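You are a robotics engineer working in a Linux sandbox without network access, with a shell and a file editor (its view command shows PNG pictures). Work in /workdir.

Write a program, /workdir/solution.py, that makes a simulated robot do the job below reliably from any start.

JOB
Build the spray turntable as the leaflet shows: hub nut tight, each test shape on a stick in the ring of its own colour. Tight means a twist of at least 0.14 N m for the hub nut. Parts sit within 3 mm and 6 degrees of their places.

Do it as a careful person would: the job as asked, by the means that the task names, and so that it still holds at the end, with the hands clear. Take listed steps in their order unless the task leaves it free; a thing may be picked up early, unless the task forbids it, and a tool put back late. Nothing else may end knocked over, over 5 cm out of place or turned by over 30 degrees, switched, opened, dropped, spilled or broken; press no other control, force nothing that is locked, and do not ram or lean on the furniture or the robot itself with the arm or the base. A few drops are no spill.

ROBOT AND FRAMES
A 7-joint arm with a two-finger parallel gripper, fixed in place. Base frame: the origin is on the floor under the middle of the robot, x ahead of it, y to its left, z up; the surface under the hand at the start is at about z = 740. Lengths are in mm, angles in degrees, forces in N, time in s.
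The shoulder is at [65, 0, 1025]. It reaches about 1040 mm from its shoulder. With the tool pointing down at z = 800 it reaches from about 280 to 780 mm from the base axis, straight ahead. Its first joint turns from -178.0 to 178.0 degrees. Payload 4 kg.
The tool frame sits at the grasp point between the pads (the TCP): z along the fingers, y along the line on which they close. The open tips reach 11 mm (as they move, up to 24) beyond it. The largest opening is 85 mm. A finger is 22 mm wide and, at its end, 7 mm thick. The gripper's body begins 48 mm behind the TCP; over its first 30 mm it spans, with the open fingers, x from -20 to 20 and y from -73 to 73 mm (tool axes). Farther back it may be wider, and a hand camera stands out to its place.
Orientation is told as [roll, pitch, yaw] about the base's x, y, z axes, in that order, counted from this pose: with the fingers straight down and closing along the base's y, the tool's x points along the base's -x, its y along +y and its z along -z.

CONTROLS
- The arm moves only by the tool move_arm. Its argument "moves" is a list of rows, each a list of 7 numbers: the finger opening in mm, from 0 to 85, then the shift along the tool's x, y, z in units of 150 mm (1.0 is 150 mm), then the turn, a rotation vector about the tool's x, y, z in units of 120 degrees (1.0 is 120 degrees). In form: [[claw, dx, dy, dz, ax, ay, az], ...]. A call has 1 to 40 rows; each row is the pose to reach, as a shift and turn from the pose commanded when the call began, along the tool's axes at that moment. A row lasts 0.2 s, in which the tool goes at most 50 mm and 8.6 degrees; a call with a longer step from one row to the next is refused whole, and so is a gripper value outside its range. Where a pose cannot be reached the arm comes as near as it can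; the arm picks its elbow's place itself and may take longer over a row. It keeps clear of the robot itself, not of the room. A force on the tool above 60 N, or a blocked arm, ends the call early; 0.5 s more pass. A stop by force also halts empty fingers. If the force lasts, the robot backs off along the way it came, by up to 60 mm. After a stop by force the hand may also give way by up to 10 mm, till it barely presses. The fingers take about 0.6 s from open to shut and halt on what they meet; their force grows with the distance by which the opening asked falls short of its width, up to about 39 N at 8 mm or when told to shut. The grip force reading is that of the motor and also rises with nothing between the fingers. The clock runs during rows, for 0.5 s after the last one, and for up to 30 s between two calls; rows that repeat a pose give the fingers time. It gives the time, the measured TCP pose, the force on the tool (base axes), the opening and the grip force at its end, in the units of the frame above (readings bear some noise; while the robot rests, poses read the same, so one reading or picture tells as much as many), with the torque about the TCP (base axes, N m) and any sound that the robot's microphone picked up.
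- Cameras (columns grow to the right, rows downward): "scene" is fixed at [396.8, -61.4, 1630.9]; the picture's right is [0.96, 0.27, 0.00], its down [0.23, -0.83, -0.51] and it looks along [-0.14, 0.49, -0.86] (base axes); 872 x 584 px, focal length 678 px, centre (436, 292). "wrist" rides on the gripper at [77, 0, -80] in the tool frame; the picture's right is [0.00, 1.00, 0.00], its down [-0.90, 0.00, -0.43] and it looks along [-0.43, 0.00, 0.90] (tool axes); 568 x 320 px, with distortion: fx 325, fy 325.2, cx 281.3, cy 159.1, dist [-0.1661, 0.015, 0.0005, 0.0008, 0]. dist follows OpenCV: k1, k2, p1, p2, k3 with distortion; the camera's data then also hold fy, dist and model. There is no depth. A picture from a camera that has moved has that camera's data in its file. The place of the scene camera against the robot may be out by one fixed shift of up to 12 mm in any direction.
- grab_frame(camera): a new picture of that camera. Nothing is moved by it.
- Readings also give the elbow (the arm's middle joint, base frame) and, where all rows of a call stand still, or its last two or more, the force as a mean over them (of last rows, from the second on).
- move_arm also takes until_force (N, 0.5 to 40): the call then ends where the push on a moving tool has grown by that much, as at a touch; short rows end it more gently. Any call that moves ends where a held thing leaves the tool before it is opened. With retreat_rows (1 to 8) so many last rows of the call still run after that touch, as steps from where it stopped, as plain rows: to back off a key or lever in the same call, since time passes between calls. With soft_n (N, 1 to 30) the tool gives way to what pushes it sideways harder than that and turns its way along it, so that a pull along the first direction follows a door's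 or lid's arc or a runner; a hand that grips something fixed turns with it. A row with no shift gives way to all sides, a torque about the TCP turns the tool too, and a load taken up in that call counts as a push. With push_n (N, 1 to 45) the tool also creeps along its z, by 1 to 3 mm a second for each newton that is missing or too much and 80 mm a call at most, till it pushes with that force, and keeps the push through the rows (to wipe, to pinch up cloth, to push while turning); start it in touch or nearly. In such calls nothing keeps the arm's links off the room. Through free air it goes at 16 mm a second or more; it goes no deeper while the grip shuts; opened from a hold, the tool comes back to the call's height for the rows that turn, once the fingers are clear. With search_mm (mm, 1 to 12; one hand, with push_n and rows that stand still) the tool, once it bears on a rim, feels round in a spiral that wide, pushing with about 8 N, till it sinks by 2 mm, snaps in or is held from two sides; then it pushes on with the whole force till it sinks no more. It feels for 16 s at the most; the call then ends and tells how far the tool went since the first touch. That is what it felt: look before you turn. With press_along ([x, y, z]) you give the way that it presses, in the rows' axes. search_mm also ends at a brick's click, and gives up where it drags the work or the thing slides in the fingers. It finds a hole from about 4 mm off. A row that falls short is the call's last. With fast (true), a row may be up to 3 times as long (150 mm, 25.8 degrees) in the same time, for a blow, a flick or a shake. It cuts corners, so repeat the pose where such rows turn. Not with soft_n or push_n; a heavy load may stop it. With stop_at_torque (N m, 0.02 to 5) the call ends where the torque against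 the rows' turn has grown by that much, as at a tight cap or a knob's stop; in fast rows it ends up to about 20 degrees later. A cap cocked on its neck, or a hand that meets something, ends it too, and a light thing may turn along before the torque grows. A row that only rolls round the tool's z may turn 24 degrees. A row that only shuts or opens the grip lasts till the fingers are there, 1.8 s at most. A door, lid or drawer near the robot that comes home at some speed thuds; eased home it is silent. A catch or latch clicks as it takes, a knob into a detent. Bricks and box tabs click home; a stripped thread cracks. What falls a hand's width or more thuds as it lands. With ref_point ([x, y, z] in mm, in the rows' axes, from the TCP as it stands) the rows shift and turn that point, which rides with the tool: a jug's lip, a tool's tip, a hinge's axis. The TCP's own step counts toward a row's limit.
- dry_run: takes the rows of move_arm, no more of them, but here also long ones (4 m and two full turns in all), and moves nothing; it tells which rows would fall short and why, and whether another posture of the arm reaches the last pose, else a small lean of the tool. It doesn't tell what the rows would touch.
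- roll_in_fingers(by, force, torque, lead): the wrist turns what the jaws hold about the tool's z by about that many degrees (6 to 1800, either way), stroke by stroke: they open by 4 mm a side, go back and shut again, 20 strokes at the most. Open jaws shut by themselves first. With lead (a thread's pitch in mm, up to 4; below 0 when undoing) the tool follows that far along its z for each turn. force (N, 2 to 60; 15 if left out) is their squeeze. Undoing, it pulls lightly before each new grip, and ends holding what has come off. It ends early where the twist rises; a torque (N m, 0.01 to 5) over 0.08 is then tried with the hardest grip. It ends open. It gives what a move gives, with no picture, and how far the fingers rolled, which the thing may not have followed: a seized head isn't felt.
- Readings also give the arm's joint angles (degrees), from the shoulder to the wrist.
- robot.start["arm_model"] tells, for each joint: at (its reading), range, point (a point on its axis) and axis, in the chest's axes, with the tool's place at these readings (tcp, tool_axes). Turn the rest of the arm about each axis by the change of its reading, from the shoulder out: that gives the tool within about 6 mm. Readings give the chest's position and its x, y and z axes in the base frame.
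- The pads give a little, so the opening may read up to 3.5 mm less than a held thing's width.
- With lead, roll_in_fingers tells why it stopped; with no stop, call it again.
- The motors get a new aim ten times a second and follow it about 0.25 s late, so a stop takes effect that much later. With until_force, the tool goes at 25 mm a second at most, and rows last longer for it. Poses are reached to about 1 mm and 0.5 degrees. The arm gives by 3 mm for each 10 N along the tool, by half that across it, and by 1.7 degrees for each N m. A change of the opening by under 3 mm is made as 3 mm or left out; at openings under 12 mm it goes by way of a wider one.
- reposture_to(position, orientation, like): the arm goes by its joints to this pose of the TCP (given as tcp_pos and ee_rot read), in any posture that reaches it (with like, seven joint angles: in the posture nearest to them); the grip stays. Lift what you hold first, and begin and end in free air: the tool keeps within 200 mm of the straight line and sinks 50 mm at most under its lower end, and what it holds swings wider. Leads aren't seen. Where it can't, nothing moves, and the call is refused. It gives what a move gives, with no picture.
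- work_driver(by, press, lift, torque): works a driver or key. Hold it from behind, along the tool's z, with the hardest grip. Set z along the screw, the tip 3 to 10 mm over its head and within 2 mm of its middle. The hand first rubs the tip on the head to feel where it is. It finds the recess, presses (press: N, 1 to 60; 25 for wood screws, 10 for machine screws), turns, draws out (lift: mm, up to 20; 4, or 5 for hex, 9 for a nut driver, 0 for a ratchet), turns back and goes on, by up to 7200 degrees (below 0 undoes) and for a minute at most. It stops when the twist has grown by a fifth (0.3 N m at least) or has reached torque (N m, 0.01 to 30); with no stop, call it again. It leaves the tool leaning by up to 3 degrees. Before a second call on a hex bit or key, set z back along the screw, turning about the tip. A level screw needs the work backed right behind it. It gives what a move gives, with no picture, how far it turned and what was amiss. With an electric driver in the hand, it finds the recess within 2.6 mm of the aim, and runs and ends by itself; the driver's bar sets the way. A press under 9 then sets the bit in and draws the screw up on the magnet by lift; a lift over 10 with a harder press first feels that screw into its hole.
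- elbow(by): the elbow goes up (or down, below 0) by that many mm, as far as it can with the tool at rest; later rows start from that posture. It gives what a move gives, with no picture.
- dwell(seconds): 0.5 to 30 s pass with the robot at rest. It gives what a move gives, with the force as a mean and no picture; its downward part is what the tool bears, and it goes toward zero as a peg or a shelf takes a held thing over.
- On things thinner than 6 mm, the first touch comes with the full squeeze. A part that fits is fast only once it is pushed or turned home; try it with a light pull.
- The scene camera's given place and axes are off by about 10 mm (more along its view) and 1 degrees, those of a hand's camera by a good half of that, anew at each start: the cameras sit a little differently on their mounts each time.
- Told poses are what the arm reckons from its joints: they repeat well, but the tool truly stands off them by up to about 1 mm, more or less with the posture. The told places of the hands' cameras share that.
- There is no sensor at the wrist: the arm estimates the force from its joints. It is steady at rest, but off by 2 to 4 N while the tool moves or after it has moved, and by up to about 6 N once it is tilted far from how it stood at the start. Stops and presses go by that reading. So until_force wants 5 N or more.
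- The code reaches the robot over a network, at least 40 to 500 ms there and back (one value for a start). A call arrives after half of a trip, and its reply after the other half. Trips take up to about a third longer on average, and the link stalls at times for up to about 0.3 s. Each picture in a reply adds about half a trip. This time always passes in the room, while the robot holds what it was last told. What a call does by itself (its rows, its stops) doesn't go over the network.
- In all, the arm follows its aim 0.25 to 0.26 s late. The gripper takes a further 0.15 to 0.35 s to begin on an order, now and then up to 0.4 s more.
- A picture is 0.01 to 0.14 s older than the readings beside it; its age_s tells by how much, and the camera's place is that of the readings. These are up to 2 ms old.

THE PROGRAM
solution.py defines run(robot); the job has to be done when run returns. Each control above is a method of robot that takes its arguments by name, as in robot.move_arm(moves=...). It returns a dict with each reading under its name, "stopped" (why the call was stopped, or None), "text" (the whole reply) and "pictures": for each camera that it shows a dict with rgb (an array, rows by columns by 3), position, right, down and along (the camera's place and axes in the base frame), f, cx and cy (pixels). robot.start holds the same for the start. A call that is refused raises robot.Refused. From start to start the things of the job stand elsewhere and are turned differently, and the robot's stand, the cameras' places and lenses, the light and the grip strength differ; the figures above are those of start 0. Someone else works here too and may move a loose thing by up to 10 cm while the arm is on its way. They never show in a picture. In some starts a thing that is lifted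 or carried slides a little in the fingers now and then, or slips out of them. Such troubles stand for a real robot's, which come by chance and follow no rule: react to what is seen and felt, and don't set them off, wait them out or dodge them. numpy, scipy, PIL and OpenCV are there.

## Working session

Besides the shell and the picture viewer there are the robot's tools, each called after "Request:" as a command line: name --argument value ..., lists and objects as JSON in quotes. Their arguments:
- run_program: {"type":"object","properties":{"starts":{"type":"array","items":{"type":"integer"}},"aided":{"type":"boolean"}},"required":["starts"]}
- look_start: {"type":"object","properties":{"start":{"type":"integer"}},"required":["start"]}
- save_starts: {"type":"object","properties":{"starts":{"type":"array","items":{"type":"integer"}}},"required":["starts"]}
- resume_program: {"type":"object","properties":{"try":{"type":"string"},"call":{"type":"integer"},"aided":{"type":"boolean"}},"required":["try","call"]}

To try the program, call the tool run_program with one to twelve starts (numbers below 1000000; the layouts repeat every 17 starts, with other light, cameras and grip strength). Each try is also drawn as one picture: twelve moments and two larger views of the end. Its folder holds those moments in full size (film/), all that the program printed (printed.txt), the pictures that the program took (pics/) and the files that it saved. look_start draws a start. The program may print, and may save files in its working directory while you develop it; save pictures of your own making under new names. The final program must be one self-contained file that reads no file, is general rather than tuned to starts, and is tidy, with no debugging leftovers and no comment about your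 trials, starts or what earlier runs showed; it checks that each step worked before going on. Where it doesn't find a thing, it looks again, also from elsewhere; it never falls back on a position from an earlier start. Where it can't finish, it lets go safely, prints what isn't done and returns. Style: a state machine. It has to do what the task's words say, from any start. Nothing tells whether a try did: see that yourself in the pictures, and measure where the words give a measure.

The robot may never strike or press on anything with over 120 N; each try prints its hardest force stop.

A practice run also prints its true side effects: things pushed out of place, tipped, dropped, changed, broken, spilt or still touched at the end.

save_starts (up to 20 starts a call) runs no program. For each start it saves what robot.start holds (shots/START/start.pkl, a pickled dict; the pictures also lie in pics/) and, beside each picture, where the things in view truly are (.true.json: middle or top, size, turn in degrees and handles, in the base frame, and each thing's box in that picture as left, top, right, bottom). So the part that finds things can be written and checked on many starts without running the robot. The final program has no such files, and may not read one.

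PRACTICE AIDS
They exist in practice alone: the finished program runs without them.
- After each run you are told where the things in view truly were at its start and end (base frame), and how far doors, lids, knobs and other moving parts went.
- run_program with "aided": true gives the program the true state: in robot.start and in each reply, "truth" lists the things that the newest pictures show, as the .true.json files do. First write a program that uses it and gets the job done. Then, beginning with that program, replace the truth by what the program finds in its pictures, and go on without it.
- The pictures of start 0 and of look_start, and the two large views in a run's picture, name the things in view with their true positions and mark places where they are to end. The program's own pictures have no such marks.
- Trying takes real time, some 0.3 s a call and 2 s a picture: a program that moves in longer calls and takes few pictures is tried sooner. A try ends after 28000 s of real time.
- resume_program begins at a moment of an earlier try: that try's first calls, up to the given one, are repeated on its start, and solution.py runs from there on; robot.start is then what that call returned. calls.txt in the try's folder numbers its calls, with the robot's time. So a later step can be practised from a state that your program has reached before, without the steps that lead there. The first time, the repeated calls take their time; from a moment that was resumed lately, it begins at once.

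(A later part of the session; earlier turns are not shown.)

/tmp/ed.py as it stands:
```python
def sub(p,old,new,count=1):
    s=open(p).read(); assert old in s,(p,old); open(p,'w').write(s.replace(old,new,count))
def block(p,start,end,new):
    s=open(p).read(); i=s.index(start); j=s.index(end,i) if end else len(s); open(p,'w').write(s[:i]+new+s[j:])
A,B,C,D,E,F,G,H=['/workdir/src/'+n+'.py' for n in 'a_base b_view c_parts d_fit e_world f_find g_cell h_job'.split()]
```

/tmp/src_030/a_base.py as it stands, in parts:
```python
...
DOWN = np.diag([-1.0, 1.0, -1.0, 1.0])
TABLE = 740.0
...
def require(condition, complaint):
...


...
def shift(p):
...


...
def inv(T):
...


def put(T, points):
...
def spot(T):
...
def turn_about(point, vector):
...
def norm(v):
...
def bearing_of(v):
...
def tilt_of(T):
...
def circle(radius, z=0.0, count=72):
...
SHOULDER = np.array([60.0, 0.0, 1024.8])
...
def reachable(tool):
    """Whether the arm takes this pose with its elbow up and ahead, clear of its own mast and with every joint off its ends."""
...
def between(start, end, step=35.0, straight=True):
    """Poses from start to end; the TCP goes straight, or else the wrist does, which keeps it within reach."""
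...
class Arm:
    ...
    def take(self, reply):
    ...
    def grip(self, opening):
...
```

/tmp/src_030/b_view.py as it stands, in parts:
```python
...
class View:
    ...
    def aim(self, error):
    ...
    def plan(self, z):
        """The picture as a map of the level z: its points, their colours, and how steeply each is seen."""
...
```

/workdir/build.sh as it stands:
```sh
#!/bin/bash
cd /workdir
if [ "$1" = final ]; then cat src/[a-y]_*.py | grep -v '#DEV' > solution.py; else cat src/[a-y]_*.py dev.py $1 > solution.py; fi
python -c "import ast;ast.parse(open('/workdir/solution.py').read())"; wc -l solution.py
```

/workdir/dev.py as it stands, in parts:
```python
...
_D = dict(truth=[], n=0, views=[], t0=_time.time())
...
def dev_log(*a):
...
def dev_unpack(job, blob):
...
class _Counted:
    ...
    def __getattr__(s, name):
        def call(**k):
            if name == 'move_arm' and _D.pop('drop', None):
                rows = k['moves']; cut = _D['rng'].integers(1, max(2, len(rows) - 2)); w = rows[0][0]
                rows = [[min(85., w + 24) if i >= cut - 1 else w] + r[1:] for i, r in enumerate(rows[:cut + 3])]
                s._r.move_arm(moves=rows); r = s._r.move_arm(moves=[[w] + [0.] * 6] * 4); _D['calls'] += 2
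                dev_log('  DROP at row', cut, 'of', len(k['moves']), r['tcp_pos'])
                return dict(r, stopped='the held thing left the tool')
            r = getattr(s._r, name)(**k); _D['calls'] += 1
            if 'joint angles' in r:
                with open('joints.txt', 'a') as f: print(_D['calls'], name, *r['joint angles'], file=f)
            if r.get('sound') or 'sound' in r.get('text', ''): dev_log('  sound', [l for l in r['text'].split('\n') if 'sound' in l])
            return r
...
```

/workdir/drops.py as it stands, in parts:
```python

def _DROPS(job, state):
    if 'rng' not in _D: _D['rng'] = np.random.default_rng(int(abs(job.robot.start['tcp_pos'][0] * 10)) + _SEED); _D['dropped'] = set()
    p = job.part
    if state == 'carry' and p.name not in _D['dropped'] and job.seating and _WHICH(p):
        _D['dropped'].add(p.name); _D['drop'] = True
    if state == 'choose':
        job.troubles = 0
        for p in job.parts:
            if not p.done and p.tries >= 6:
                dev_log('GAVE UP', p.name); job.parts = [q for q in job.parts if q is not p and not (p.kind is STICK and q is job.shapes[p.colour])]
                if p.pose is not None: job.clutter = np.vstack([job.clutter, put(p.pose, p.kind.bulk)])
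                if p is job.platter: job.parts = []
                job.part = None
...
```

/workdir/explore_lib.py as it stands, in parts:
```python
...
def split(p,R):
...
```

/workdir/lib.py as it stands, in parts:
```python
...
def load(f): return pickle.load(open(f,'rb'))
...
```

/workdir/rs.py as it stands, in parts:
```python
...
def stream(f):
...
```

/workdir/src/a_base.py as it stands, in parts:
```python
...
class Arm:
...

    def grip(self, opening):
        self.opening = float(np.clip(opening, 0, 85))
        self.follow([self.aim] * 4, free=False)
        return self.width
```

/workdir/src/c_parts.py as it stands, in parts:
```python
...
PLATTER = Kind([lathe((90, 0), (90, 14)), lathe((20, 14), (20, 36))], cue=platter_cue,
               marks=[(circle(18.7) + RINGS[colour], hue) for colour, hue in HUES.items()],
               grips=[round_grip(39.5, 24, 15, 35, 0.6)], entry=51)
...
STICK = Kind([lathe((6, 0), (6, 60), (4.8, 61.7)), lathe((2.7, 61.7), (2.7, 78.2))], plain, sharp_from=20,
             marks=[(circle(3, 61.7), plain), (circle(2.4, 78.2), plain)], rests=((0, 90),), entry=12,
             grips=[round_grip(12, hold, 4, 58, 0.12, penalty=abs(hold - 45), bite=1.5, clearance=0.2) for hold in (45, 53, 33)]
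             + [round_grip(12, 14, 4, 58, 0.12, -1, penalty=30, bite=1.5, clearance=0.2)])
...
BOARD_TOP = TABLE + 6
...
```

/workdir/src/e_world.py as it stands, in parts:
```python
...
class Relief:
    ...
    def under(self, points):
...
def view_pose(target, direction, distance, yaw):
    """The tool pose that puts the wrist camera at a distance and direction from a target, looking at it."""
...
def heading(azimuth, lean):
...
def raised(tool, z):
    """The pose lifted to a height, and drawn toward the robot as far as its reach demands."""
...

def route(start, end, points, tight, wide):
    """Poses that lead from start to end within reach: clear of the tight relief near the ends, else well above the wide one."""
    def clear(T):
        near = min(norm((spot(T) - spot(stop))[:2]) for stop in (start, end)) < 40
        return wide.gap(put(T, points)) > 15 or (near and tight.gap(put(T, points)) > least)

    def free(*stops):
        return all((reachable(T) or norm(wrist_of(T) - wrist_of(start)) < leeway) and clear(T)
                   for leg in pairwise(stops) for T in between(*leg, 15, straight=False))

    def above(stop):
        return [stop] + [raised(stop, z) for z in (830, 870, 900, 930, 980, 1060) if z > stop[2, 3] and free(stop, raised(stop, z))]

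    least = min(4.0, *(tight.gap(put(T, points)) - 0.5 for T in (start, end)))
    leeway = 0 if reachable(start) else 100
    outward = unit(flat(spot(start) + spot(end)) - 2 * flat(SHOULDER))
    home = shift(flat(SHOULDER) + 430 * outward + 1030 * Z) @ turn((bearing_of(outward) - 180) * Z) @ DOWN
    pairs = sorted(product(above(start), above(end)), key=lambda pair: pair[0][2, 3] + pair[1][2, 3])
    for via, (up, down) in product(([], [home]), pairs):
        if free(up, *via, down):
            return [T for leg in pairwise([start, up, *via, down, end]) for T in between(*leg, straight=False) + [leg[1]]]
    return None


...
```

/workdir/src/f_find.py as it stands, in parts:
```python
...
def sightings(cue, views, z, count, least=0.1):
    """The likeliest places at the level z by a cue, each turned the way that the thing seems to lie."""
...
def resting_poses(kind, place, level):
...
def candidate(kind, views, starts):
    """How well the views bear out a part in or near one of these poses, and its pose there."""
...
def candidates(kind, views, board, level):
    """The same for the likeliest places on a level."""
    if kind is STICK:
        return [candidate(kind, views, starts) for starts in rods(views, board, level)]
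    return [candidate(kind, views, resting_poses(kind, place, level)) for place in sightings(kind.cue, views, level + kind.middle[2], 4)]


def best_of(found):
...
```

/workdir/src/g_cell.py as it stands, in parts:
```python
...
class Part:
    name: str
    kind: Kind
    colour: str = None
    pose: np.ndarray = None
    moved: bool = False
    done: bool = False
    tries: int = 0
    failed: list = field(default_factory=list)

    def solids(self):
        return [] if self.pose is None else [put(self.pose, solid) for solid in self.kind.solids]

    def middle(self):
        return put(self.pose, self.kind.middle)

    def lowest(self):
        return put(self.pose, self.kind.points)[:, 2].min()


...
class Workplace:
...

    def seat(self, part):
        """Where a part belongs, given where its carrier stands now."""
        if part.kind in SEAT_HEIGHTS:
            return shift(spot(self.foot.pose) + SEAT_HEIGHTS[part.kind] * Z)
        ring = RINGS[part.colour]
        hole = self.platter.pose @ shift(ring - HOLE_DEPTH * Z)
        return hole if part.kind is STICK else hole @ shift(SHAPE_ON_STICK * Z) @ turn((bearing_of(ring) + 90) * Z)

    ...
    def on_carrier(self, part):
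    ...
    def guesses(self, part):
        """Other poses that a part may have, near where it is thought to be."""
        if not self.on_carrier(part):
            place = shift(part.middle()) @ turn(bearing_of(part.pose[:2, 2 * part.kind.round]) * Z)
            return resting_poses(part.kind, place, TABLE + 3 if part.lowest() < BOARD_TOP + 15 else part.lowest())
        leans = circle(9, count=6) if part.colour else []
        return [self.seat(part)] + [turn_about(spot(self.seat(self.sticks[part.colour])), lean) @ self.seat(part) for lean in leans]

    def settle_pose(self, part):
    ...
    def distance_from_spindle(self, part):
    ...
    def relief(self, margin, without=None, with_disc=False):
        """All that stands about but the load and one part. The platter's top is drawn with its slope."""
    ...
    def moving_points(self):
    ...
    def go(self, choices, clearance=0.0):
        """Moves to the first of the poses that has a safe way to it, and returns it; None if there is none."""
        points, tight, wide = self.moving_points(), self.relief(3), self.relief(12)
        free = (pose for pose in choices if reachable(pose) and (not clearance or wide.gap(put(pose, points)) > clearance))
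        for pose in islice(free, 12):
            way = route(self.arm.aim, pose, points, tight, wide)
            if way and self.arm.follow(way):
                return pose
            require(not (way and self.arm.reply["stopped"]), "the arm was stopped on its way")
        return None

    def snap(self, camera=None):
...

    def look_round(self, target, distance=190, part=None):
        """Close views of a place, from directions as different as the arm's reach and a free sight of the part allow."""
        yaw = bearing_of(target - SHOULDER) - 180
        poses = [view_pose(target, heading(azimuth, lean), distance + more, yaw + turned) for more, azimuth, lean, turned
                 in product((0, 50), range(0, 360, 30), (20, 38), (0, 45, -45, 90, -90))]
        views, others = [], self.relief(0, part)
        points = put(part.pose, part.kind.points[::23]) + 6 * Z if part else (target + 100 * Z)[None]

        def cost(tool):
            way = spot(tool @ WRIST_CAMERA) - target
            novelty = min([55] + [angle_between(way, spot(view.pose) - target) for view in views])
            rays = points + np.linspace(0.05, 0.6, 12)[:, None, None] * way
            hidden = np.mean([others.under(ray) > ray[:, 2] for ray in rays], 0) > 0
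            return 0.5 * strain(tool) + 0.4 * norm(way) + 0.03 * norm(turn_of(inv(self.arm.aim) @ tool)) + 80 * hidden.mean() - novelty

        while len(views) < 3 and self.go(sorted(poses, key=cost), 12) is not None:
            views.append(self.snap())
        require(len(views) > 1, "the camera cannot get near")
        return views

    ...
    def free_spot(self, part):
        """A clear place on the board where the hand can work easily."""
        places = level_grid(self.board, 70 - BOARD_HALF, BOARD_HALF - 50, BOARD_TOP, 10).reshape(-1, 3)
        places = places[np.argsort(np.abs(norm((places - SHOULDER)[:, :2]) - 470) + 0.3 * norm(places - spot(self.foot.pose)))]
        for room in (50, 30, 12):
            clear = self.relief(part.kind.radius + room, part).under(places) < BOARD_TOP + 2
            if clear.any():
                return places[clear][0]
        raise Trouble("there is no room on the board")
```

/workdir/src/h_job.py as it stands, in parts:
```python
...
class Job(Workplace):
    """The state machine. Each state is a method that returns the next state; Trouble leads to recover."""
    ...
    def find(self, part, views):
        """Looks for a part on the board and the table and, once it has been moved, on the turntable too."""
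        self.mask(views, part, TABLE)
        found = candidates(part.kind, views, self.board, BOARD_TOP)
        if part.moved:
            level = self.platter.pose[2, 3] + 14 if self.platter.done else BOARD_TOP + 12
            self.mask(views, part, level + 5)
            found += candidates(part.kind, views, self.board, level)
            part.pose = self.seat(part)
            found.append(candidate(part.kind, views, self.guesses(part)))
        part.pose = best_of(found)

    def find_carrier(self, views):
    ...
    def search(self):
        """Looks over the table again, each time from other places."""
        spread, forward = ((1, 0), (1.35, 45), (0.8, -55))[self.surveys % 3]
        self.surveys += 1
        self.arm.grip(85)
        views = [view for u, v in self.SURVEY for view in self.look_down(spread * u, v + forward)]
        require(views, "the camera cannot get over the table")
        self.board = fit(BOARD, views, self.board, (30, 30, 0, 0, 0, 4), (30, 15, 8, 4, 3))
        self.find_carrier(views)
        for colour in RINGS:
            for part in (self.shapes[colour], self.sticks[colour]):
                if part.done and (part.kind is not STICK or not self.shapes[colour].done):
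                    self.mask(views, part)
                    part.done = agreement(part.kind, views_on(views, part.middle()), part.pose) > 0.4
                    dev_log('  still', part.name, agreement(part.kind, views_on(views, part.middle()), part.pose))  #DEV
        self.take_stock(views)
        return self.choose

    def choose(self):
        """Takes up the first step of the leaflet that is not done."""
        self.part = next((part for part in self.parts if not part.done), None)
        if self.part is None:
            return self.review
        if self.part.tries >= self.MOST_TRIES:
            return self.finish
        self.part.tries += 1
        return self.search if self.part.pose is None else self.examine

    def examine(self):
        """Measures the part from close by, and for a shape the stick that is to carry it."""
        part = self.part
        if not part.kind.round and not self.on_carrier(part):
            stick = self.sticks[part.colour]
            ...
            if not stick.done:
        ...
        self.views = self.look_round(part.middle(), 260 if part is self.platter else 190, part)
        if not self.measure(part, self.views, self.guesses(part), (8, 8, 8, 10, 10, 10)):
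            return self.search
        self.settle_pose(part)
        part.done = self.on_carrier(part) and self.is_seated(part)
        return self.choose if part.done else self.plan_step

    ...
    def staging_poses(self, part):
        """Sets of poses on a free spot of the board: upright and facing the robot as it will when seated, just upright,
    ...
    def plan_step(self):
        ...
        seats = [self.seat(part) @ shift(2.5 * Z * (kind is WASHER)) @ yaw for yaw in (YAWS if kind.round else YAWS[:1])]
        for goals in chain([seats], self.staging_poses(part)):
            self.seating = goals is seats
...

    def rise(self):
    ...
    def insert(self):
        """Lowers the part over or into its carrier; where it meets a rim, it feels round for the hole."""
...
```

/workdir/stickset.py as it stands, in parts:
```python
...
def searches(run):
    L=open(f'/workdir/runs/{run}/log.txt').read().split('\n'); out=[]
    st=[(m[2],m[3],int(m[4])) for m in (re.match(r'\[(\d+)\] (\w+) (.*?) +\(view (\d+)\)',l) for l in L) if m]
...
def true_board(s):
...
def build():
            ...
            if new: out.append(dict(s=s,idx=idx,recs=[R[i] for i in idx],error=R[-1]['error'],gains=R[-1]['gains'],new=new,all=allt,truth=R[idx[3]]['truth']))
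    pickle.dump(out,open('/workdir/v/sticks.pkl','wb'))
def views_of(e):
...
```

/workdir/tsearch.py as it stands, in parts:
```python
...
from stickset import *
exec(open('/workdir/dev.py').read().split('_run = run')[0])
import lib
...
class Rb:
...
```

```bash
cd /workdir && python - <<'E'
exec(open('/tmp/ed.py').read())
sub(F,"    return [candidate(kind, views, resting_poses(kind, place, level)) for place in sightings(kind.cue, views, level + kind.middle[2], 4)]",
"""    places = sightings(kind.cue, views, level + min(kind.points[:, 2].max(), 13), 4)
    return [candidate(kind, views, resting_poses(kind, place, level)) for place in places]""")
E
cat > /tmp/t.py <<'E'
import sys; sys.path.insert(0,'/workdir')
from stickset import *
for k,e in enumerate(load('v/sticks.pkl')):
    if k%2!=int(sys.argv[1]): continue
    V=views_of(e); t0=time.time(); board=true_board(e['s']); f=[t for r in e['recs'] for t in r['truth'] if t['name']=='platter'][0]['centre']
    hide=[put(shift(np.array(t['centre'])-39*Z),s) for t in e['all'] if t['tilt']<4 and not any(t is n for n in e['new']) and (abs(put(inv(board),np.array(t['centre']))[1]-90)<3 or t['centre'][2]>815) for s in STICK.solids]
    C=[]
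    for level,more in((746,[put(shift((f[0],f[1],775)),s) for s in PLATTER.solids]),(789,[])):
        for v in V: v.hide(hide+more)
        C+=candidates(STICK,V,board,level)
    out=[]
    for a,T in sorted(C,key=lambda c:-c[0]):
        c=put(T,STICK.middle); t=min(e['all'],key=lambda t:norm(c-t['centre'])); d=norm(c-t['centre']); ok=d<5 and abs(tilt_of(T)-t['tilt'])<12
        key=[i for i,q in enumerate(e['all']) if q is t][0] if ok else -1
        if key not in [o[0] for o in out]: out.append((key,'%s%.2f'%(('N' if any(t is n for n in e['new']) else 'o') if ok else '-',a)+('' if ok else '(%.0f)'%d)))
    print(k,e['s'],e['idx'][0],[t['tilt'] for t in e['new']],' '.join(o[1] for o in out),'%.0fs'%(time.time()-t0),flush=True)
E
export OMP_NUM_THREADS=1 OPENBLAS_NUM_THREADS=1; (timeout 560 python /tmp/t.py 0 > /tmp/o1 2>&1 &  timeout 560 python /tmp/t.py 1 > /tmp/o2 2>&1; wait); cat /tmp/o1 /tmp/o2 | sort -n
```

```text
0 1 171 [14] N0.73 -0.71(36) 10s
1 1 223 [108, 90] -0.84(16) N0.77 10s
2 1 240 [90] o0.82 N0.72 -0.56(2) 10s
3 1 268 [90] N0.81 o0.75 -0.47(91) 10s
4 1 280 [92] o0.81 o0.74 N0.65 -0.41(96) 10s
5 1 305 [2, 91, 90] N0.66 N0.58 -0.41(199) 11s
6 3 156 [90] N0.80 -0.61(349) 11s
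7 3 208 [90] N0.83 o0.81 -0.59(349) 12s
8 3 260 [90] o0.82 N0.79 -0.59(366) 10s
9 3 272 [10] o0.84 N0.79 o0.78 -0.51(358) 11s
10 4 151 [0] N0.82 -0.54(258) 11s
11 4 203 [0] o0.84 N0.80 -0.46(202) 11s
12 4 255 [36, 92] N0.84 o0.83 N0.69 -0.64(282) 12s
13 5 175 [90] -0.77(2) N0.77 11s
14 5 227 [90] o0.76 N0.66 -0.48(341) 10s
15 5 275 [90] N0.81 o0.70 -0.61(272) 11s
16 5 287 [89] o0.79 o0.66 N0.66 -0.59(9) 11s
17 5 343 [90] o0.77 N0.73 o0.65 o0.64 -0.57(8) 11s
18 7 94 [90] N0.81 -0.54(269) 10s
19 7 124 [90] N0.80 -0.58(332) 10s
20 7 168 [90] -0.80(6) 10s
21 7 180 [0] N0.80 o0.75 -0.39(55) 10s
22 7 232 [90] o0.84 o0.76 N0.75 -0.47(11) 10s
23 7 260 [90] o0.79 o0.77 N0.76 -0.51(2) 10s
24 8 99 [11] -0.62(705) N0.54 9s
25 8 151 [108, 90] N0.83 N0.78 -0.67(17) 10s
26 8 179 [90] N0.82 o0.77 -0.65(483) 10s
27 8 191 [90] o0.81 N0.76 -0.74(16) 9s
28 8 214 [91] o0.83 o0.83 -0.79(14) N0.59 10s
29 12 141 [90] N0.80 -0.66(379) 8s
30 12 193 [0] o0.80 N0.78 -0.55(351) 9s
31 12 245 [0] o0.80 o0.76 -0.48(347) 10s
32 12 297 [90, 90, 90, 13] N0.78 N0.75 N0.74 -0.58(331) 9s
```

```bash
cd /workdir && python - <<'E'
import numpy as np,glob
for f in sorted(glob.glob('runs/030_start*/joints.txt')):
    J=np.array([[float(x) for x in l.split()[2:]] for l in open(f) if l.split()[1]=='move_arm'])
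    print(f[5:17],len(J),'min',J.min(0).round(),'max',J.max(0).round(),'|J3|>45: %.2f'%np.mean(abs(J[:,2])>45),'max step',np.abs(np.diff(J,axis=0)).max(0).round())
E
cat > /tmp/t.py <<'E'
import sys; sys.path.insert(0,'/workdir')
from tsearch import *
for run in ('030_start4','030_start12'):
  for c,n,b in stream(f'runs/{run}/states.pkl'):
    if n=='carry' and len(pickle.loads(zlib.decompress(b))['parts'])==13:
        job=Job(Rb()); dev_unpack(job,b); job.arm.width=job.plan.grip.width
        end=shift(job.rise()*Z)@job.plan.goal@inv(job.held)
        w=route(job.arm.aim,end,job.moving_points(),job.relief(3),job.relief(12))
        print(run,job.part.name,spot(job.arm.aim),spot(end),max(T[2,3] for T in w), bearing_of((job.arm.aim@DOWN)[:2,0]),bearing_of((end@DOWN)[:2,0]))
E
python /tmp/t.py
```

```text
030_start1/j 668 min [ -40.    7. -102.   11.  -25.    5. -172.] max [112. 108.  30. 126.  81. 109.  99.] |J3|>45: 0.71 max step [ 79.  51.  85.  90.  81.  61. 176.]
030_start10/ 32 min [ 92.  18.  33.  93.  -2.  46. -21.] max [ 94.  19.  34.  94.  -1.  48. -20.] |J3|>45: 0.00 max step [1. 0. 0. 1. 1. 1. 1.]
030_start12/ 521 min [ -80.    7.  -88.    9.  -26.   21. -164.] max [ 68.  80.  30. 108.  85. 109.  94.] |J3|>45: 0.61 max step [ 91.  33.  73.  75.  37.  72. 174.]
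030_start3/j 675 min [ -40.   10. -107.    9.  -26.   16. -170.] max [105.  82.  30. 129.  85. 102.  77.] |J3|>45: 0.67 max step [ 86.  35.  83.  89.  71.  70. 176.]
030_start4/j 467 min [ -78.    7.  -84.    3.  -22.   21. -130.] max [ 74.  82.  35. 106.  90. 104.  86.] |J3|>45: 0.42 max step [ 82.  39.  67.  66.  42.  62. 173.]
030_start5/j 588 min [ -43.    6.  -90.   12.  -14.   32. -151.] max [112.  91.  38. 106.  78. 102. 100.] |J3|>45: 0.82 max step [ 91.  30.  76.  72.  54.  37. 180.]
030_start7/j 580 min [ -37.    7. -119.   14.  -23.    1. -169.] max [110.  81.  41. 123. 117. 106.  99.] |J3|>45: 0.66 max step [ 75.  47.  71.  92.  61.  77. 184.]
030_start8/j 519 min [ -40.    6.  -92.   12.  -25.   17. -172.] max [112. 103.  30. 123.  80. 114.  86.] |J3|>45: 0.64 max step [ 92.  58.  85.  93.  72.  61. 177.]
030_start4 thrust bearing [469.2 641.8 796.1] [606.3 348.6 863.5] 900.0000000000002 -119.5599796132753 -149.99999999999662
030_start4 thrust bearing [563.5 446.1 795.1] [608.4 350.  863.2] 863.2387975465773 -58.936518201460096 -149.9999999999998
030_start4 platter [657.3 715.2 806.4] [597.5 349.7 877.1] 930.0000000000002 -137.20947796251278 179.99999999999986
030_start4 platter [630.6 477.7 823. ] [605.3 347.5 879. ] 900.0 -172.77163282259616 -142.2294310992843
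030_start4 washer [480.6 585.  802.2] [608.3 349.8 863.9] 870.0 -89.39492966634225 -149.99999999999994
030_start4 washer [586.  495.6 794.4] [608.7 349.7 864.9] 900.0 -134.71848700716907 -150.00000000000182
030_start4 hub nut [547.7 487.6 797.8] [608.4 349.7 865.7] 900.0 -128.78508023932972 -149.999999999999
030_start4 hub nut [588.1 397.4 839.1] [608.9 349.8 866. ] 870.0 146.65278511035487 -150.00000000000043
030_start4 stick for the green ring [688.4 162.2 836.6] [564.3 395.4 864.9] 980.0 -166.0203499435837 -135.8989077691199
030_start12 thrust bearing [449.3 688.2 796.7] [605.1 298.2 863. ] 900.0 -119.75554770255177 -149.99999999999957
030_start12 platter [632.2 611.5 811.4] [602.3 296.5 877.5] 930.0000000000002 -129.22941633981756 -149.9999999999982
030_start12 platter [624.6 543.3 811. ] [604.7 297.9 877.6] 930.0000000000001 -176.51021933654158 -149.99999999993514
030_start12 washer [480.2 534.7 801.3] [608.1 299.9 863.9] 870.0 -89.90756833980545 -150.00000000000082
030_start12 washer [517.4 467.4 793.6] [607.9 299.7 862.8] 900.0 -149.84250447010814 -149.9999999999991
030_start12 hub nut [487.8 371.8 799.2] [608.  299.9 866.6] 900.0 -139.22758258248646 -150.0
030_start12 hub nut [518.5 354.7 799.9] [607.9 299.9 867.2] 900.0000000000001 151.61035890465928 -150.0000000000003
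030_start12 hub nut [515.4 357.1 799.1] [637.1 287.2 866.3] 900.0 -91.78095090203124 -150.00000000000017
030_start12 stick for the green ring [688.2 112.  835.8] [630.1 350.4 864.2] 980.0 -167.66532561703664 -143.56518458531949
```

```bash
cd /workdir && cat > /tmp/t.py <<'E'
import sys; sys.path.insert(0,'/workdir')
from tsearch import *
for run in ('030_start4',):
  for c,n,b in stream(f'runs/{run}/states.pkl'):
    if n=='carry' and len(pickle.loads(zlib.decompress(b))['parts'])==13:
        job=Job(Rb()); dev_unpack(job,b); job.arm.width=job.plan.grip.width
        if job.part.kind is not STICK: continue
        end=shift(job.rise()*Z)@job.plan.goal@inv(job.held); P=job.moving_points(); wide=job.relief(12)
        for T in between(raised(job.arm.aim,930),raised(end,930),30,False):
            q=put(T,P); g=q[:,2]-wide.under(q); print(spot(T),reachable(T),g.min(),P[g.argmin()],wide.under(q)[g.argmin()])
        print([(p.name,p.middle()) for p in job.parts])
E
python /tmp/t.py
```

```text
[676.  185.5 930. ] True 104.81745449987261 [-3.  -5.2 65.2] 759.9388
[663.6 208.8 930. ] True 118.77979445830704 [-3.  -5.2 65.2] 745.9388
[651.2 232.1 930. ] True 118.74801027714818 [-3.  -5.2 65.2] 745.9388
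[638.7 255.5 929.9] True 72.01080347306618 [ 3.  -5.2 65.2] 792.68195
[626.3 278.8 929.9] True 72.267852557286 [ 5.2  3.  65.2] 792.57117
[613.9 302.1 929.9] True 73.23718323643106 [ 0.   6.  65.2] 791.6598
[601.5 325.5 930. ] True 31.61403945695315 [-1.5 -5.8 65.2] 832.9996
[589.1 348.8 930. ] True 31.610711773001412 [-1.5 -5.8 65.2] 832.9996
[576.7 372.1 930. ] True 52.74949871678609 [ 5.2  3.  65.2] 812.1877
[564.3 395.4 930. ] True 77.19821043563343 [-3.  -5.2 65.2] 787.44617
[('thrust bearing', array([608.8, 349.9, 768.2])), ('platter', array([608.8, 349.6, 793.4])), ('washer', array([609.5, 349.2, 814.1])), ('hub nut', array([608.8, 349.7, 824.2])), ('stick for the green ring', array([688.3, 162.1, 785.1])), ('stick for the blue ring', array([688.4, 107.2, 785. ])), ('stick for the red ring', array([688.1,  52.1, 785. ])), ('stick for the yellow ring', array([688.3,  -2.8, 785. ])), ('green shape', array([629.5, 173.9, 763. ])), ('blue shape', array([766.5,  77.7, 763.2])), ('red shape', array([627.4, -23.3, 762.7])), ('yellow shape', array([588.3,  80.9, 763.7]))]
```

```bash
cd /workdir && cat > /tmp/e3.py <<'E'
exec(open('/tmp/ed.py').read())
sub(E,"for z in (830, 870, 900, 930, 980, 1060) if z > stop[2, 3] and free(stop, raised(stop, z))]","for z in HEIGHTS if z > stop[2, 3] and free(stop, raised(stop, z))]")
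sub(E,"def route(start","HEIGHTS = (830, 860, 880, 897, 912, 930, 950, 980, 1060)\n\n\ndef route(start")
sub(E,"key=lambda pair: pair[0][2, 3] + pair[1][2, 3])","key=lambda pair: sorted((T[2, 3] for T in pair), reverse=True))")
sub(A,'''    def grip(self, opening):''','''    def lift_elbow(self):
        """Brings the elbow back up once it has wandered sideways."""
        if abs(self.reply["joint angles"][2]) > 35:
            before = self.reply  #DEV
            self.take(self.robot.elbow(by=250))
            dev_log('  elbow', before['joint angles'], '>', self.reply['joint angles'], self.reply['t'] - before['t'], np.subtract(self.reply['tcp_pos'], before['tcp_pos']), self.reply['stopped'])  #DEV

    def grip(self, opening):''')
sub(G,'''        points, tight, wide = self.moving_points(), self.relief(3), self.relief(12)
''','''        self.arm.lift_elbow()
        points, tight, wide = self.moving_points(), self.relief(3), self.relief(12)
''')
sub(G,'''    failed: list = field(default_factory=list)
''','''    failed: list = field(default_factory=list)
    mirages: list = field(default_factory=list)
''')
sub(G,'''            return resting_poses(part.kind, place, TABLE + 3 if part.lowest() < BOARD_TOP + 15 else part.lowest())
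        leans = circle(9, count=6) if part.colour else []
        return [self.seat(part)] + [turn_about(spot(self.seat(self.sticks[part.colour])), lean) @ self.seat(part) for lean in leans]
''','''            end_over_end = part.pose @ turn_about(part.kind.solids[0][:, 2].max() / 2 * Z, 180 * X)
            return [end_over_end] + resting_poses(part.kind, place, TABLE + 3 if part.lowest() < BOARD_TOP + 15 else part.lowest())
        seat = self.seat(part)
        pivot = spot(self.seat(self.sticks[part.colour]) if part.colour else seat)
        return [seat, shift(8 * Z) @ seat] + [turn_about(pivot, lean) @ seat for lean in circle(9, count=6)]
''')
sub(G,'''        places = places[np.argsort(''','''        places = places[norm(places - spot(self.foot.pose)) > 135 + part.kind.radius]
        places = places[np.argsort(''')
sub(G,'''    def look_round(self''','''    def look_under(self, azimuth):
        """A slanting view under the platter's rim, or none if the arm cannot get there."""
        target = spot(self.foot.pose)
        out = bearing_of(target - SHOULDER)
        poses = [view_pose(target, heading(out + azimuth + aside, lean), 360, out - 180 + turned)
                 for lean, aside, turned in product((50, 40), (0, 20, -20), (0, 45, -45, 90, -90))]
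        return [] if self.go(poses, 20) is None else [self.snap()]

    def look_round(self''')
sub(H,'''        part.pose = best_of(found)
''','''        part.pose = best_of([(score - 0.12 * sum(norm(put(T, part.kind.middle) - p) < 15 for p in part.mirages), T) for score, T in found])
''')
sub(H,'''        spread, forward = ((1, 0), (1.35, 45), (0.8, -55))[self.surveys % 3]
        self.surveys += 1
''','''        spread, forward = ((1, 0), (0.8, -55), (1.35, 45))[self.surveys % 3]
        self.surveys += 1
''')
sub(H,'''        require(views, "the camera cannot get over the table")
''','''        if self.platter.done:
            views += [view for azimuth in (-90, -150, 150, 90) for view in self.look_under(azimuth)]
        require(views, "the camera cannot get over the table")
''')
sub(H,'''        """Takes up the first step of the leaflet that is not done."""
        self.part = next((part for part in self.parts if not part.done), None)
        if self.part is None:
            return self.review
''','''        """Takes up the first step of the leaflet that is not done, after any part that lies where the platter is to go."""
        self.part = self.due()
        if self.part is None:
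            return self.review
        if self.part is self.platter:
            loose = (part for part in self.parts[2:] if part.pose is not None and part.tries < 3)
            self.part = next((part for part in loose if self.distance_from_spindle(part) < 102), self.platter)
''')
sub(G,'''    def seat(self, part):''','''    def due(self):
        return next((part for part in self.parts if not part.done), None)

    def seat(self, part):''')
sub(H,'''        if not part.kind.round and not self.on_carrier(part):''','''        if part is self.due() and not part.kind.round and not self.on_carrier(part):''')
sub(H,'''(8, 8, 8, 10, 10, 10)):
            return self.search
''','''(8, 8, 8, 10, 10, 10)):
            part.mirages.append(part.middle())
            return self.search
''')
sub(H,"for goals in chain([seats], self.staging_poses(part)):","for goals in chain([seats] if part is self.due() else [], self.staging_poses(part)):")
sub('/workdir/dev.py',"rows[:cut + 3])]","rows[:cut + 1])]")
open('/workdir/drops.py','w').write('''
def _DROPS(job, state):
    if 'rng' not in _D:
        _D['rng'] = np.random.default_rng(int(abs(job.robot.start['tcp_pos'][0] * 10)) + _SEED)
        _D['todo'] = {job.parts[k].name for k in _WHICH(_D['rng'])}; dev_log('will drop', _D['todo'])
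    if state == 'carry' and job.part.name in _D['todo'] and job.seating:
        _D['todo'].remove(job.part.name); _D['drop'] = True
    if state == 'choose': job.troubles = 0
_SEED = 1
_WHICH = lambda r: [r.integers(0, 4), *r.choice(range(4, 8), 2, replace=False), *r.choice(range(8, 12), 2, replace=False)]
''')
E
python /tmp/e3.py; ./build.sh; rm -rf runs/*/pics; grep -n "cut" dev.py
```

```text
1742 solution.py
38:                rows = k['moves']; cut = _D['rng'].integers(1, max(2, len(rows) - 2)); w = rows[0][0]
39:                rows = [[min(85., w + 24) if i >= cut - 1 else w] + r[1:] for i, r in enumerate(rows[:cut + 1])]
41:                dev_log('  DROP at row', cut, 'of', len(k['moves']), r['tcp_pos'])
```

Request:
run_program --starts '[10,13,7,6,14,1,2,8]' --aided true

```text
start 10: the program ran to its end; ended at 1576 s after 538 calls; force stops 0; side effects: none; picture: runs/031_start10/film.png
truly, at the start (base frame, mm): thrust bearing middle [265.0, 631.0, 752.0], turned 32.0 degrees; platter middle [111.0, 795.0, 764.0], turned 162.0 degrees; washer middle [67.0, 612.0, 755.0], turned -45.0 degrees; holding stick middle [513.0, 460.0, 785.0], turned -45.0 degrees; test shape middle [690.0, 372.0, 763.0], turned -81.0 degrees; holding stick middle [552.0, 421.0, 785.0], turned -45.0 degrees; test shape middle [640.0, 446.0, 763.0], turned 69.0 degrees; holding stick middle [591.0, 382.0, 785.0], turned -45.0 degrees; test shape middle [498.0, 277.0, 763.0], turned -106.0 degrees; holding stick middle [630.0, 343.0, 785.0], turned -45.0 degrees; test shape middle [531.0, 549.0, 763.0], turned -56.0 degrees; hub nut middle [16.0, 590.0, 754.0], turned 10.0 degrees; turntable foot middle [324.0, 536.0, 786.0], turned -45.0 degrees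; turntable board middle [317.0, 529.0, 750.0], turned -45.0 degrees
truly, at the end (base frame, mm): platter middle [324.0, 536.0, 793.0], turned -48.0 degrees; washer middle [324.0, 536.0, 814.0], turned 148.0 degrees; holding stick middle [385.0, 533.0, 820.0], turned -24.0 degrees; test shape middle [259.0, 540.0, 860.0], turned -93.0 degrees; holding stick middle [326.0, 598.0, 817.0], turned -49.0 degrees; test shape middle [318.0, 475.0, 862.0], turned -3.0 degrees; holding stick middle [261.0, 539.0, 815.0], turned -4.0 degrees; test shape middle [383.0, 533.0, 864.0], turned 87.0 degrees; holding stick middle [320.0, 474.0, 818.0], turned -14.0 degrees; test shape middle [325.0, 598.0, 862.0], turned 177.0 degrees; hub nut middle [324.0, 536.0, 824.0], turned -32.0 degrees; turntable foot middle [324.0, 536.0, 786.0], turned -45.0 degrees; turntable board middle [317.0, 529.0, 750.0], turned -45.0 degrees; turntable leaflet middle [521.0, 816.0, 873.0], turned -49.0 degrees
truly, parts that move: brown carton right bottom flap turns from 90 (shut) to 0 (open) degrees: -0 at the start, -0 to -0 on the way, -0 at the end
The turntable is built.

start 13: the program ran to its end; ended at 1315 s after 462 calls; force stops 0; side effects: none; picture: runs/031_start13/film.png
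truly, at the start (base frame, mm): thrust bearing middle [305.0, 349.0, 752.0], turned -22.0 degrees; platter middle [182.0, 731.0, 764.0], turned -154.0 degrees; washer middle [67.0, 612.0, 755.0], turned -45.0 degrees; holding stick middle [513.0, 460.0, 785.0], turned -45.0 degrees; test shape middle [650.0, 416.0, 763.0], turned -50.0 degrees; holding stick middle [552.0, 421.0, 785.0], turned -45.0 degrees; test shape middle [564.0, 508.0, 763.0], turned 17.0 degrees; holding stick middle [591.0, 382.0, 785.0], turned -45.0 degrees; test shape middle [442.0, 262.0, 763.0], turned -140.0 degrees; holding stick middle [630.0, 343.0, 785.0], turned -45.0 degrees; test shape middle [701.0, 345.0, 763.0], turned -47.0 degrees; hub nut middle [233.0, 478.0, 754.0], turned 130.0 degrees; turntable foot middle [324.0, 536.0, 786.0], turned -45.0 degrees; turntable board middle [317.0, 529.0, 750.0], turned -45.0 degrees
truly, at the end (base frame, mm): platter middle [324.0, 536.0, 793.0], turned -48.0 degrees; washer middle [324.0, 535.0, 814.0], turned 113.0 degrees; holding stick middle [385.0, 533.0, 820.0], turned -33.0 degrees; test shape middle [259.0, 539.0, 860.0], turned -92.0 degrees; holding stick middle [326.0, 598.0, 817.0], turned -34.0 degrees; test shape middle [318.0, 475.0, 862.0], turned -2.0 degrees; holding stick middle [261.0, 539.0, 815.0], turned -3.0 degrees; test shape middle [384.0, 533.0, 864.0], turned 88.0 degrees; holding stick middle [320.0, 474.0, 818.0], turned -11.0 degrees; test shape middle [324.0, 598.0, 862.0], turned 178.0 degrees; hub nut middle [324.0, 536.0, 824.0], turned 67.0 degrees; turntable board middle [317.0, 529.0, 750.0], turned -45.0 degrees
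truly, parts that move: brown carton right bottom flap turns from 90 (shut) to 0 (open) degrees: -0 at the start, -0 to -0 on the way, -0 at the end; brown carton right wall turns from 90 (shut) to 0 (open) degrees: 2 at the start, 2 to 2 on the way, 2 at the end
The turntable is built.

start 7: the program ran to its end; ended at 1403 s after 502 calls; force stops 0; side effects: none; picture: runs/031_start7/film.png
truly, at the start (base frame, mm): thrust bearing middle [155.0, 504.0, 752.0], turned 150.0 degrees; platter middle [89.0, 829.0, 764.0], turned 50.0 degrees; washer middle [32.0, 647.0, 755.0], turned -45.0 degrees; holding stick middle [478.0, 495.0, 785.0], turned -45.0 degrees; test shape middle [544.0, 337.0, 763.0], turned -137.0 degrees; holding stick middle [517.0, 456.0, 785.0], turned -45.0 degrees; test shape middle [444.0, 372.0, 763.0], turned 127.0 degrees; holding stick middle [555.0, 418.0, 785.0], turned -45.0 degrees; test shape middle [354.0, 470.0, 763.0], turned 50.0 degrees; holding stick middle [594.0, 379.0, 785.0], turned -45.0 degrees; test shape middle [477.0, 219.0, 763.0], turned -62.0 degrees; hub nut middle [-42.0, 656.0, 754.0], turned -166.0 degrees; turntable board middle [281.0, 564.0, 750.0], turned -45.0 degrees; turntable foot middle [289.0, 571.0, 786.0], turned -45.0 degrees; ink middle [695.0, 278.0, 777.0], turned -45.0 degrees; thinner middle [748.0, 232.0, 777.0], turned -45.0 degrees
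truly, at the end (base frame, mm): platter middle [289.0, 571.0, 793.0], turned -52.0 degrees; washer middle [288.0, 571.0, 814.0], turned -160.0 degrees; holding stick middle [349.0, 564.0, 820.0], turned -22.0 degrees; test shape middle [225.0, 579.0, 859.0], turned -97.0 degrees; holding stick middle [295.0, 633.0, 817.0], turned 24.0 degrees; test shape middle [278.0, 510.0, 862.0], turned -7.0 degrees; holding stick middle [226.0, 579.0, 815.0], turned -21.0 degrees; test shape middle [347.0, 565.0, 864.0], turned 83.0 degrees; holding stick middle [280.0, 510.0, 817.0], turned -6.0 degrees; test shape middle [293.0, 633.0, 862.0], turned 174.0 degrees; hub nut middle [289.0, 571.0, 824.0], turned 156.0 degrees; turntable board middle [281.0, 564.0, 750.0], turned -45.0 degrees
truly, parts that move: brown carton right bottom flap turns from 90 (shut) to 0 (open) degrees: -0 at the start, -0 to -0 on the way, -0 at the end
The turntable is built.

start 6: the program ran to its end; ended at 2870 s after 840 calls; force stops 0; side effects: none; picture: runs/031_start6/film.png
truly, at the start (base frame, mm): thrust bearing middle [218.0, 524.0, 752.0], turned -57.0 degrees; platter middle [193.0, 876.0, 764.0], turned 58.0 degrees; washer middle [103.0, 647.0, 755.0], turned -45.0 degrees; holding stick middle [548.0, 495.0, 785.0], turned -45.0 degrees; test shape middle [614.0, 245.0, 763.0], turned 87.0 degrees; holding stick middle [587.0, 456.0, 785.0], turned -45.0 degrees; test shape middle [595.0, 369.0, 763.0], turned 18.0 degrees; holding stick middle [626.0, 418.0, 785.0], turned -45.0 degrees; test shape middle [773.0, 345.0, 757.0], turned -149.0 degrees; holding stick middle [665.0, 379.0, 785.0], turned -45.0 degrees; test shape middle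 [492.0, 485.0, 763.0], turned 133.0 degrees; hub nut middle [177.0, 657.0, 754.0], turned 5.0 degrees; turntable foot middle [359.0, 571.0, 786.0], turned -45.0 degrees; turntable board middle [352.0, 564.0, 750.0], turned -45.0 degrees
truly, at the end (base frame, mm): platter middle [359.0, 571.0, 793.0], turned -48.0 degrees; washer middle [359.0, 571.0, 814.0], turned -144.0 degrees; holding stick middle [420.0, 568.0, 820.0], turned -27.0 degrees; test shape middle [614.0, 245.0, 763.0], turned 87.0 degrees; holding stick middle [362.0, 633.0, 817.0], turned -32.0 degrees; test shape middle [595.0, 369.0, 763.0], turned 18.0 degrees; holding stick middle [296.0, 575.0, 815.0], turned -15.0 degrees; test shape middle [773.0, 345.0, 757.0], turned -149.0 degrees; holding stick middle [355.0, 510.0, 818.0], turned -16.0 degrees; test shape middle [482.0, 433.0, 763.0], turned 133.0 degrees; hub nut middle [359.0, 571.0, 824.0], turned -9.0 degrees; turntable board middle [352.0, 564.0, 750.0], turned -45.0 degrees
truly, parts that move: brown carton right top flap turns from 90 (shut) to 0 (open) degrees: -0 at the start, -0 to -0 on the way, -0 at the end; brown carton right bottom flap turns from 90 (shut) to 0 (open) degrees: -0 at the start, -0 to -0 on the way, -0 at the end; brown carton right wall turns from 90 (shut) to 0 (open) degrees: 2 at the start, 2 to 2 on the way, 2 at the end
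green shape: no grasp reaches it
green shape: no grasp reaches it
green shape: no grasp reaches it
green shape: no grasp reaches it
green shape: no grasp reaches it
green shape: no grasp reaches it
green shape: no grasp reaches it
green shape: no grasp reaches it
green shape: no grasp reaches it
green shape: no grasp reaches it
green shape: no grasp reaches it
green shape: no grasp reaches it
Not done: green shape, blue shape, red shape, yellow shape

start 14: the program ran to its end; ended at 2055 s after 604 calls; force stops 0; side effects: none; picture: runs/031_start14/film.png
truly, at the start (base frame, mm): thrust bearing middle [114.0, 513.0, 752.0], turned -165.0 degrees; platter middle [110.0, 712.0, 764.0], turned -43.0 degrees; washer middle [-4.0, 612.0, 755.0], turned -45.0 degrees; holding stick middle [442.0, 460.0, 785.0], turned -45.0 degrees; test shape middle [427.0, 530.0, 763.0], turned 12.0 degrees; holding stick middle [481.0, 421.0, 785.0], turned -45.0 degrees; test shape middle [449.0, 199.0, 763.0], turned -112.0 degrees; holding stick middle [520.0, 382.0, 785.0], turned -45.0 degrees; test shape middle [594.0, 246.0, 757.0], turned -154.0 degrees; holding stick middle [559.0, 343.0, 785.0], turned -45.0 degrees; test shape middle [583.0, 458.0, 757.0], turned 82.0 degrees; hub nut middle [-97.0, 655.0, 754.0], turned -45.0 degrees; ink middle [660.0, 243.0, 777.0], turned -45.0 degrees; thinner middle [713.0, 197.0, 777.0], turned -45.0 degrees; fixative middle [734.0, 267.0, 777.0], turned -45.0 degrees; folded white t-shirt middle [716.0, -5.0, 771.0], turned -44.0 degrees
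truly, at the end (base frame, mm): platter middle [253.0, 536.0, 793.0], turned -46.0 degrees; washer middle [254.0, 536.0, 814.0], turned 67.0 degrees; holding stick middle [314.0, 535.0, 820.0], turned -34.0 degrees; test shape middle [427.0, 530.0, 763.0], turned 12.0 degrees; holding stick middle [254.0, 598.0, 817.0], turned -15.0 degrees; test shape middle [449.0, 199.0, 763.0], turned -112.0 degrees; holding stick middle [190.0, 538.0, 815.0], turned -16.0 degrees; test shape middle [594.0, 246.0, 757.0], turned -154.0 degrees; holding stick middle [301.0, 468.0, 752.0], turned 149.0 degrees; test shape middle [583.0, 458.0, 757.0], turned 82.0 degrees; hub nut middle [253.0, 536.0, 824.0], turned -68.0 degrees; turntable board middle [246.0, 529.0, 750.0], turned -45.0 degrees
truly, parts that move: brown carton right top flap turns from 90 (shut) to 0 (open) degrees: -0 at the start, -0 to -0 on the way, -0 at the end; brown carton right wall turns from 90 (shut) to 0 (open) degrees: 2 at the start, 2 to 2 on the way, 2 at the end
stick for the yellow ring: the arm was stopped on its way
Not done: stick for the yellow ring, green shape, blue shape, red shape, yellow shape

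start 1: the program ran to its end; ended at 1821 s after 625 calls; force stops 0; side effects: none; picture: runs/031_start1/film.png
truly, at the start (base frame, mm): thrust bearing middle [2.0, 483.0, 752.0], turned 165.0 degrees; platter middle [4.0, 763.0, 764.0], turned -35.0 degrees; washer middle [-110.0, 647.0, 755.0], turned -45.0 degrees; holding stick middle [336.0, 495.0, 785.0], turned -45.0 degrees; test shape middle [404.0, 583.0, 757.0], turned -31.0 degrees; holding stick middle [375.0, 456.0, 785.0], turned -45.0 degrees; test shape middle [493.0, 297.0, 759.0], turned 165.0 degrees; holding stick middle [414.0, 418.0, 785.0], turned -45.0 degrees; test shape middle [298.0, 389.0, 763.0], turned 136.0 degrees; holding stick middle [453.0, 379.0, 785.0], turned -45.0 degrees; test shape middle [186.0, 416.0, 763.0], turned -109.0 degrees; hub nut middle [-28.0, 584.0, 754.0], turned -151.0 degrees; ink middle [554.0, 278.0, 777.0], turned -45.0 degrees; thinner middle [607.0, 232.0, 777.0], turned -45.0 degrees; fixative middle [628.0, 303.0, 777.0], turned -45.0 degrees; folded white t-shirt middle [610.0, 31.0, 771.0], turned -44.0 degrees
truly, at the end (base frame, mm): platter middle [147.0, 571.0, 793.0], turned -48.0 degrees; washer middle [147.0, 572.0, 814.0], turned -178.0 degrees; holding stick middle [207.0, 568.0, 820.0], turned -34.0 degrees; test shape middle [82.0, 575.0, 860.0], turned -93.0 degrees; holding stick middle [149.0, 634.0, 817.0], turned -19.0 degrees; test shape middle [139.0, 510.0, 862.0], turned -3.0 degrees; holding stick middle [84.0, 575.0, 815.0], turned -3.0 degrees; test shape middle [206.0, 569.0, 864.0], turned 87.0 degrees; holding stick middle [141.0, 510.0, 817.0], turned -3.0 degrees; test shape middle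 [147.0, 634.0, 862.0], turned 177.0 degrees; hub nut middle [147.0, 571.0, 824.0], turned -178.0 degrees; turntable board middle [140.0, 564.0, 750.0], turned -45.0 degrees; turntable leaflet middle [284.0, 890.0, 873.0], turned -49.0 degrees
The turntable is built.

start 2: the program ran to its end; ended at 1412 s after 450 calls; force stops 0; side effects: none; picture: runs/031_start2/film.png
truly, at the start (base frame, mm): thrust bearing middle [491.0, 676.0, 752.0], turned -160.0 degrees; platter middle [702.0, 638.0, 764.0], turned -164.0 degrees; washer middle [480.0, 535.0, 755.0], turned -90.0 degrees; holding stick middle [688.0, 113.0, 785.0], turned -90.0 degrees; test shape middle [773.0, 32.0, 763.0], turned 60.0 degrees; holding stick middle [688.0, 58.0, 785.0], turned -90.0 degrees; test shape middle [540.0, 11.0, 763.0], turned 115.0 degrees; holding stick middle [688.0, 3.0, 785.0], turned -90.0 degrees; test shape middle [490.0, -91.0, 763.0], turned -46.0 degrees; holding stick middle [688.0, -52.0, 785.0], turned -90.0 degrees; test shape middle [632.0, -119.0, 763.0], turned -11.0 degrees; hub nut middle [419.0, 311.0, 754.0], turned -109.0 degrees; turntable foot middle [608.0, 300.0, 786.0], turned -90.0 degrees; turntable board middle [598.0, 300.0, 750.0], turned -90.0 degrees
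truly, at the end (base frame, mm): platter middle [608.0, 300.0, 793.0], turned -93.0 degrees; washer middle [607.0, 300.0, 814.0], turned 150.0 degrees; holding stick middle [649.0, 255.0, 820.0], turned -74.0 degrees; test shape middle [565.0, 348.0, 860.0], turned -138.0 degrees; holding stick middle [653.0, 342.0, 818.0], turned -63.0 degrees; test shape middle [560.0, 261.0, 862.0], turned -48.0 degrees; holding stick middle [566.0, 347.0, 815.0], turned -63.0 degrees; test shape middle [648.0, 256.0, 864.0], turned 42.0 degrees; holding stick middle [561.0, 260.0, 817.0], turned -60.0 degrees; test shape middle [652.0, 343.0, 862.0], turned 132.0 degrees; hub nut middle [608.0, 300.0, 824.0], turned -120.0 degrees; turntable board middle [598.0, 300.0, 750.0], turned -90.0 degrees; turntable leaflet middle [949.0, 299.0, 873.0], turned -90.0 degrees
truly, parts that move: brown carton right bottom flap turns from 90 (shut) to 0 (open) degrees: -0 at the start, -0 to -0 on the way, -0 at the end; brown carton right wall turns from 90 (shut) to 0 (open) degrees: 2 at the start, 2 to 2 on the way, 2 at the end
The turntable is built.

start 8: the program ran to its end; ended at 1558 s after 503 calls; force stops 0; side effects: none; picture: runs/031_start8/film.png
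truly, at the start (base frame, mm): thrust bearing middle [37.0, 518.0, 752.0], turned 144.0 degrees; platter middle [-11.0, 790.0, 764.0], turned -20.0 degrees; washer middle [-110.0, 647.0, 755.0], turned -45.0 degrees; holding stick middle [336.0, 495.0, 785.0], turned -45.0 degrees; test shape middle [296.0, 363.0, 763.0], turned 142.0 degrees; holding stick middle [375.0, 456.0, 785.0], turned -45.0 degrees; test shape middle [402.0, 345.0, 763.0], turned 59.0 degrees; holding stick middle [414.0, 418.0, 785.0], turned -45.0 degrees; test shape middle [553.0, 382.0, 763.0], turned -73.0 degrees; holding stick middle [453.0, 379.0, 785.0], turned -45.0 degrees; test shape middle [451.0, 255.0, 757.0], turned 167.0 degrees; hub nut middle [-132.0, 575.0, 752.0], turned -33.0 degrees; ink middle [554.0, 278.0, 777.0], turned -45.0 degrees; thinner middle [607.0, 232.0, 777.0], turned -45.0 degrees; fixative middle [628.0, 303.0, 777.0], turned -45.0 degrees
truly, at the end (base frame, mm): platter middle [147.0, 571.0, 793.0], turned -50.0 degrees; washer middle [148.0, 572.0, 814.0], turned 141.0 degrees; holding stick middle [207.0, 566.0, 820.0], turned -36.0 degrees; test shape middle [82.0, 577.0, 859.0], turned -95.0 degrees; holding stick middle [152.0, 633.0, 817.0], turned -20.0 degrees; test shape middle [138.0, 510.0, 862.0], turned -4.0 degrees; holding stick middle [84.0, 577.0, 815.0], turned -5.0 degrees; test shape middle [206.0, 567.0, 864.0], turned 85.0 degrees; holding stick middle [140.0, 510.0, 818.0], turned -5.0 degrees; test shape middle [150.0, 634.0, 862.0], turned 175.0 degrees; hub nut middle [147.0, 571.0, 824.0], turned 142.0 degrees; turntable board middle [140.0, 564.0, 750.0], turned -45.0 degrees; turntable leaflet middle [412.0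, 713.0, 873.0], turned -46.0 degrees
The turntable is built.
```

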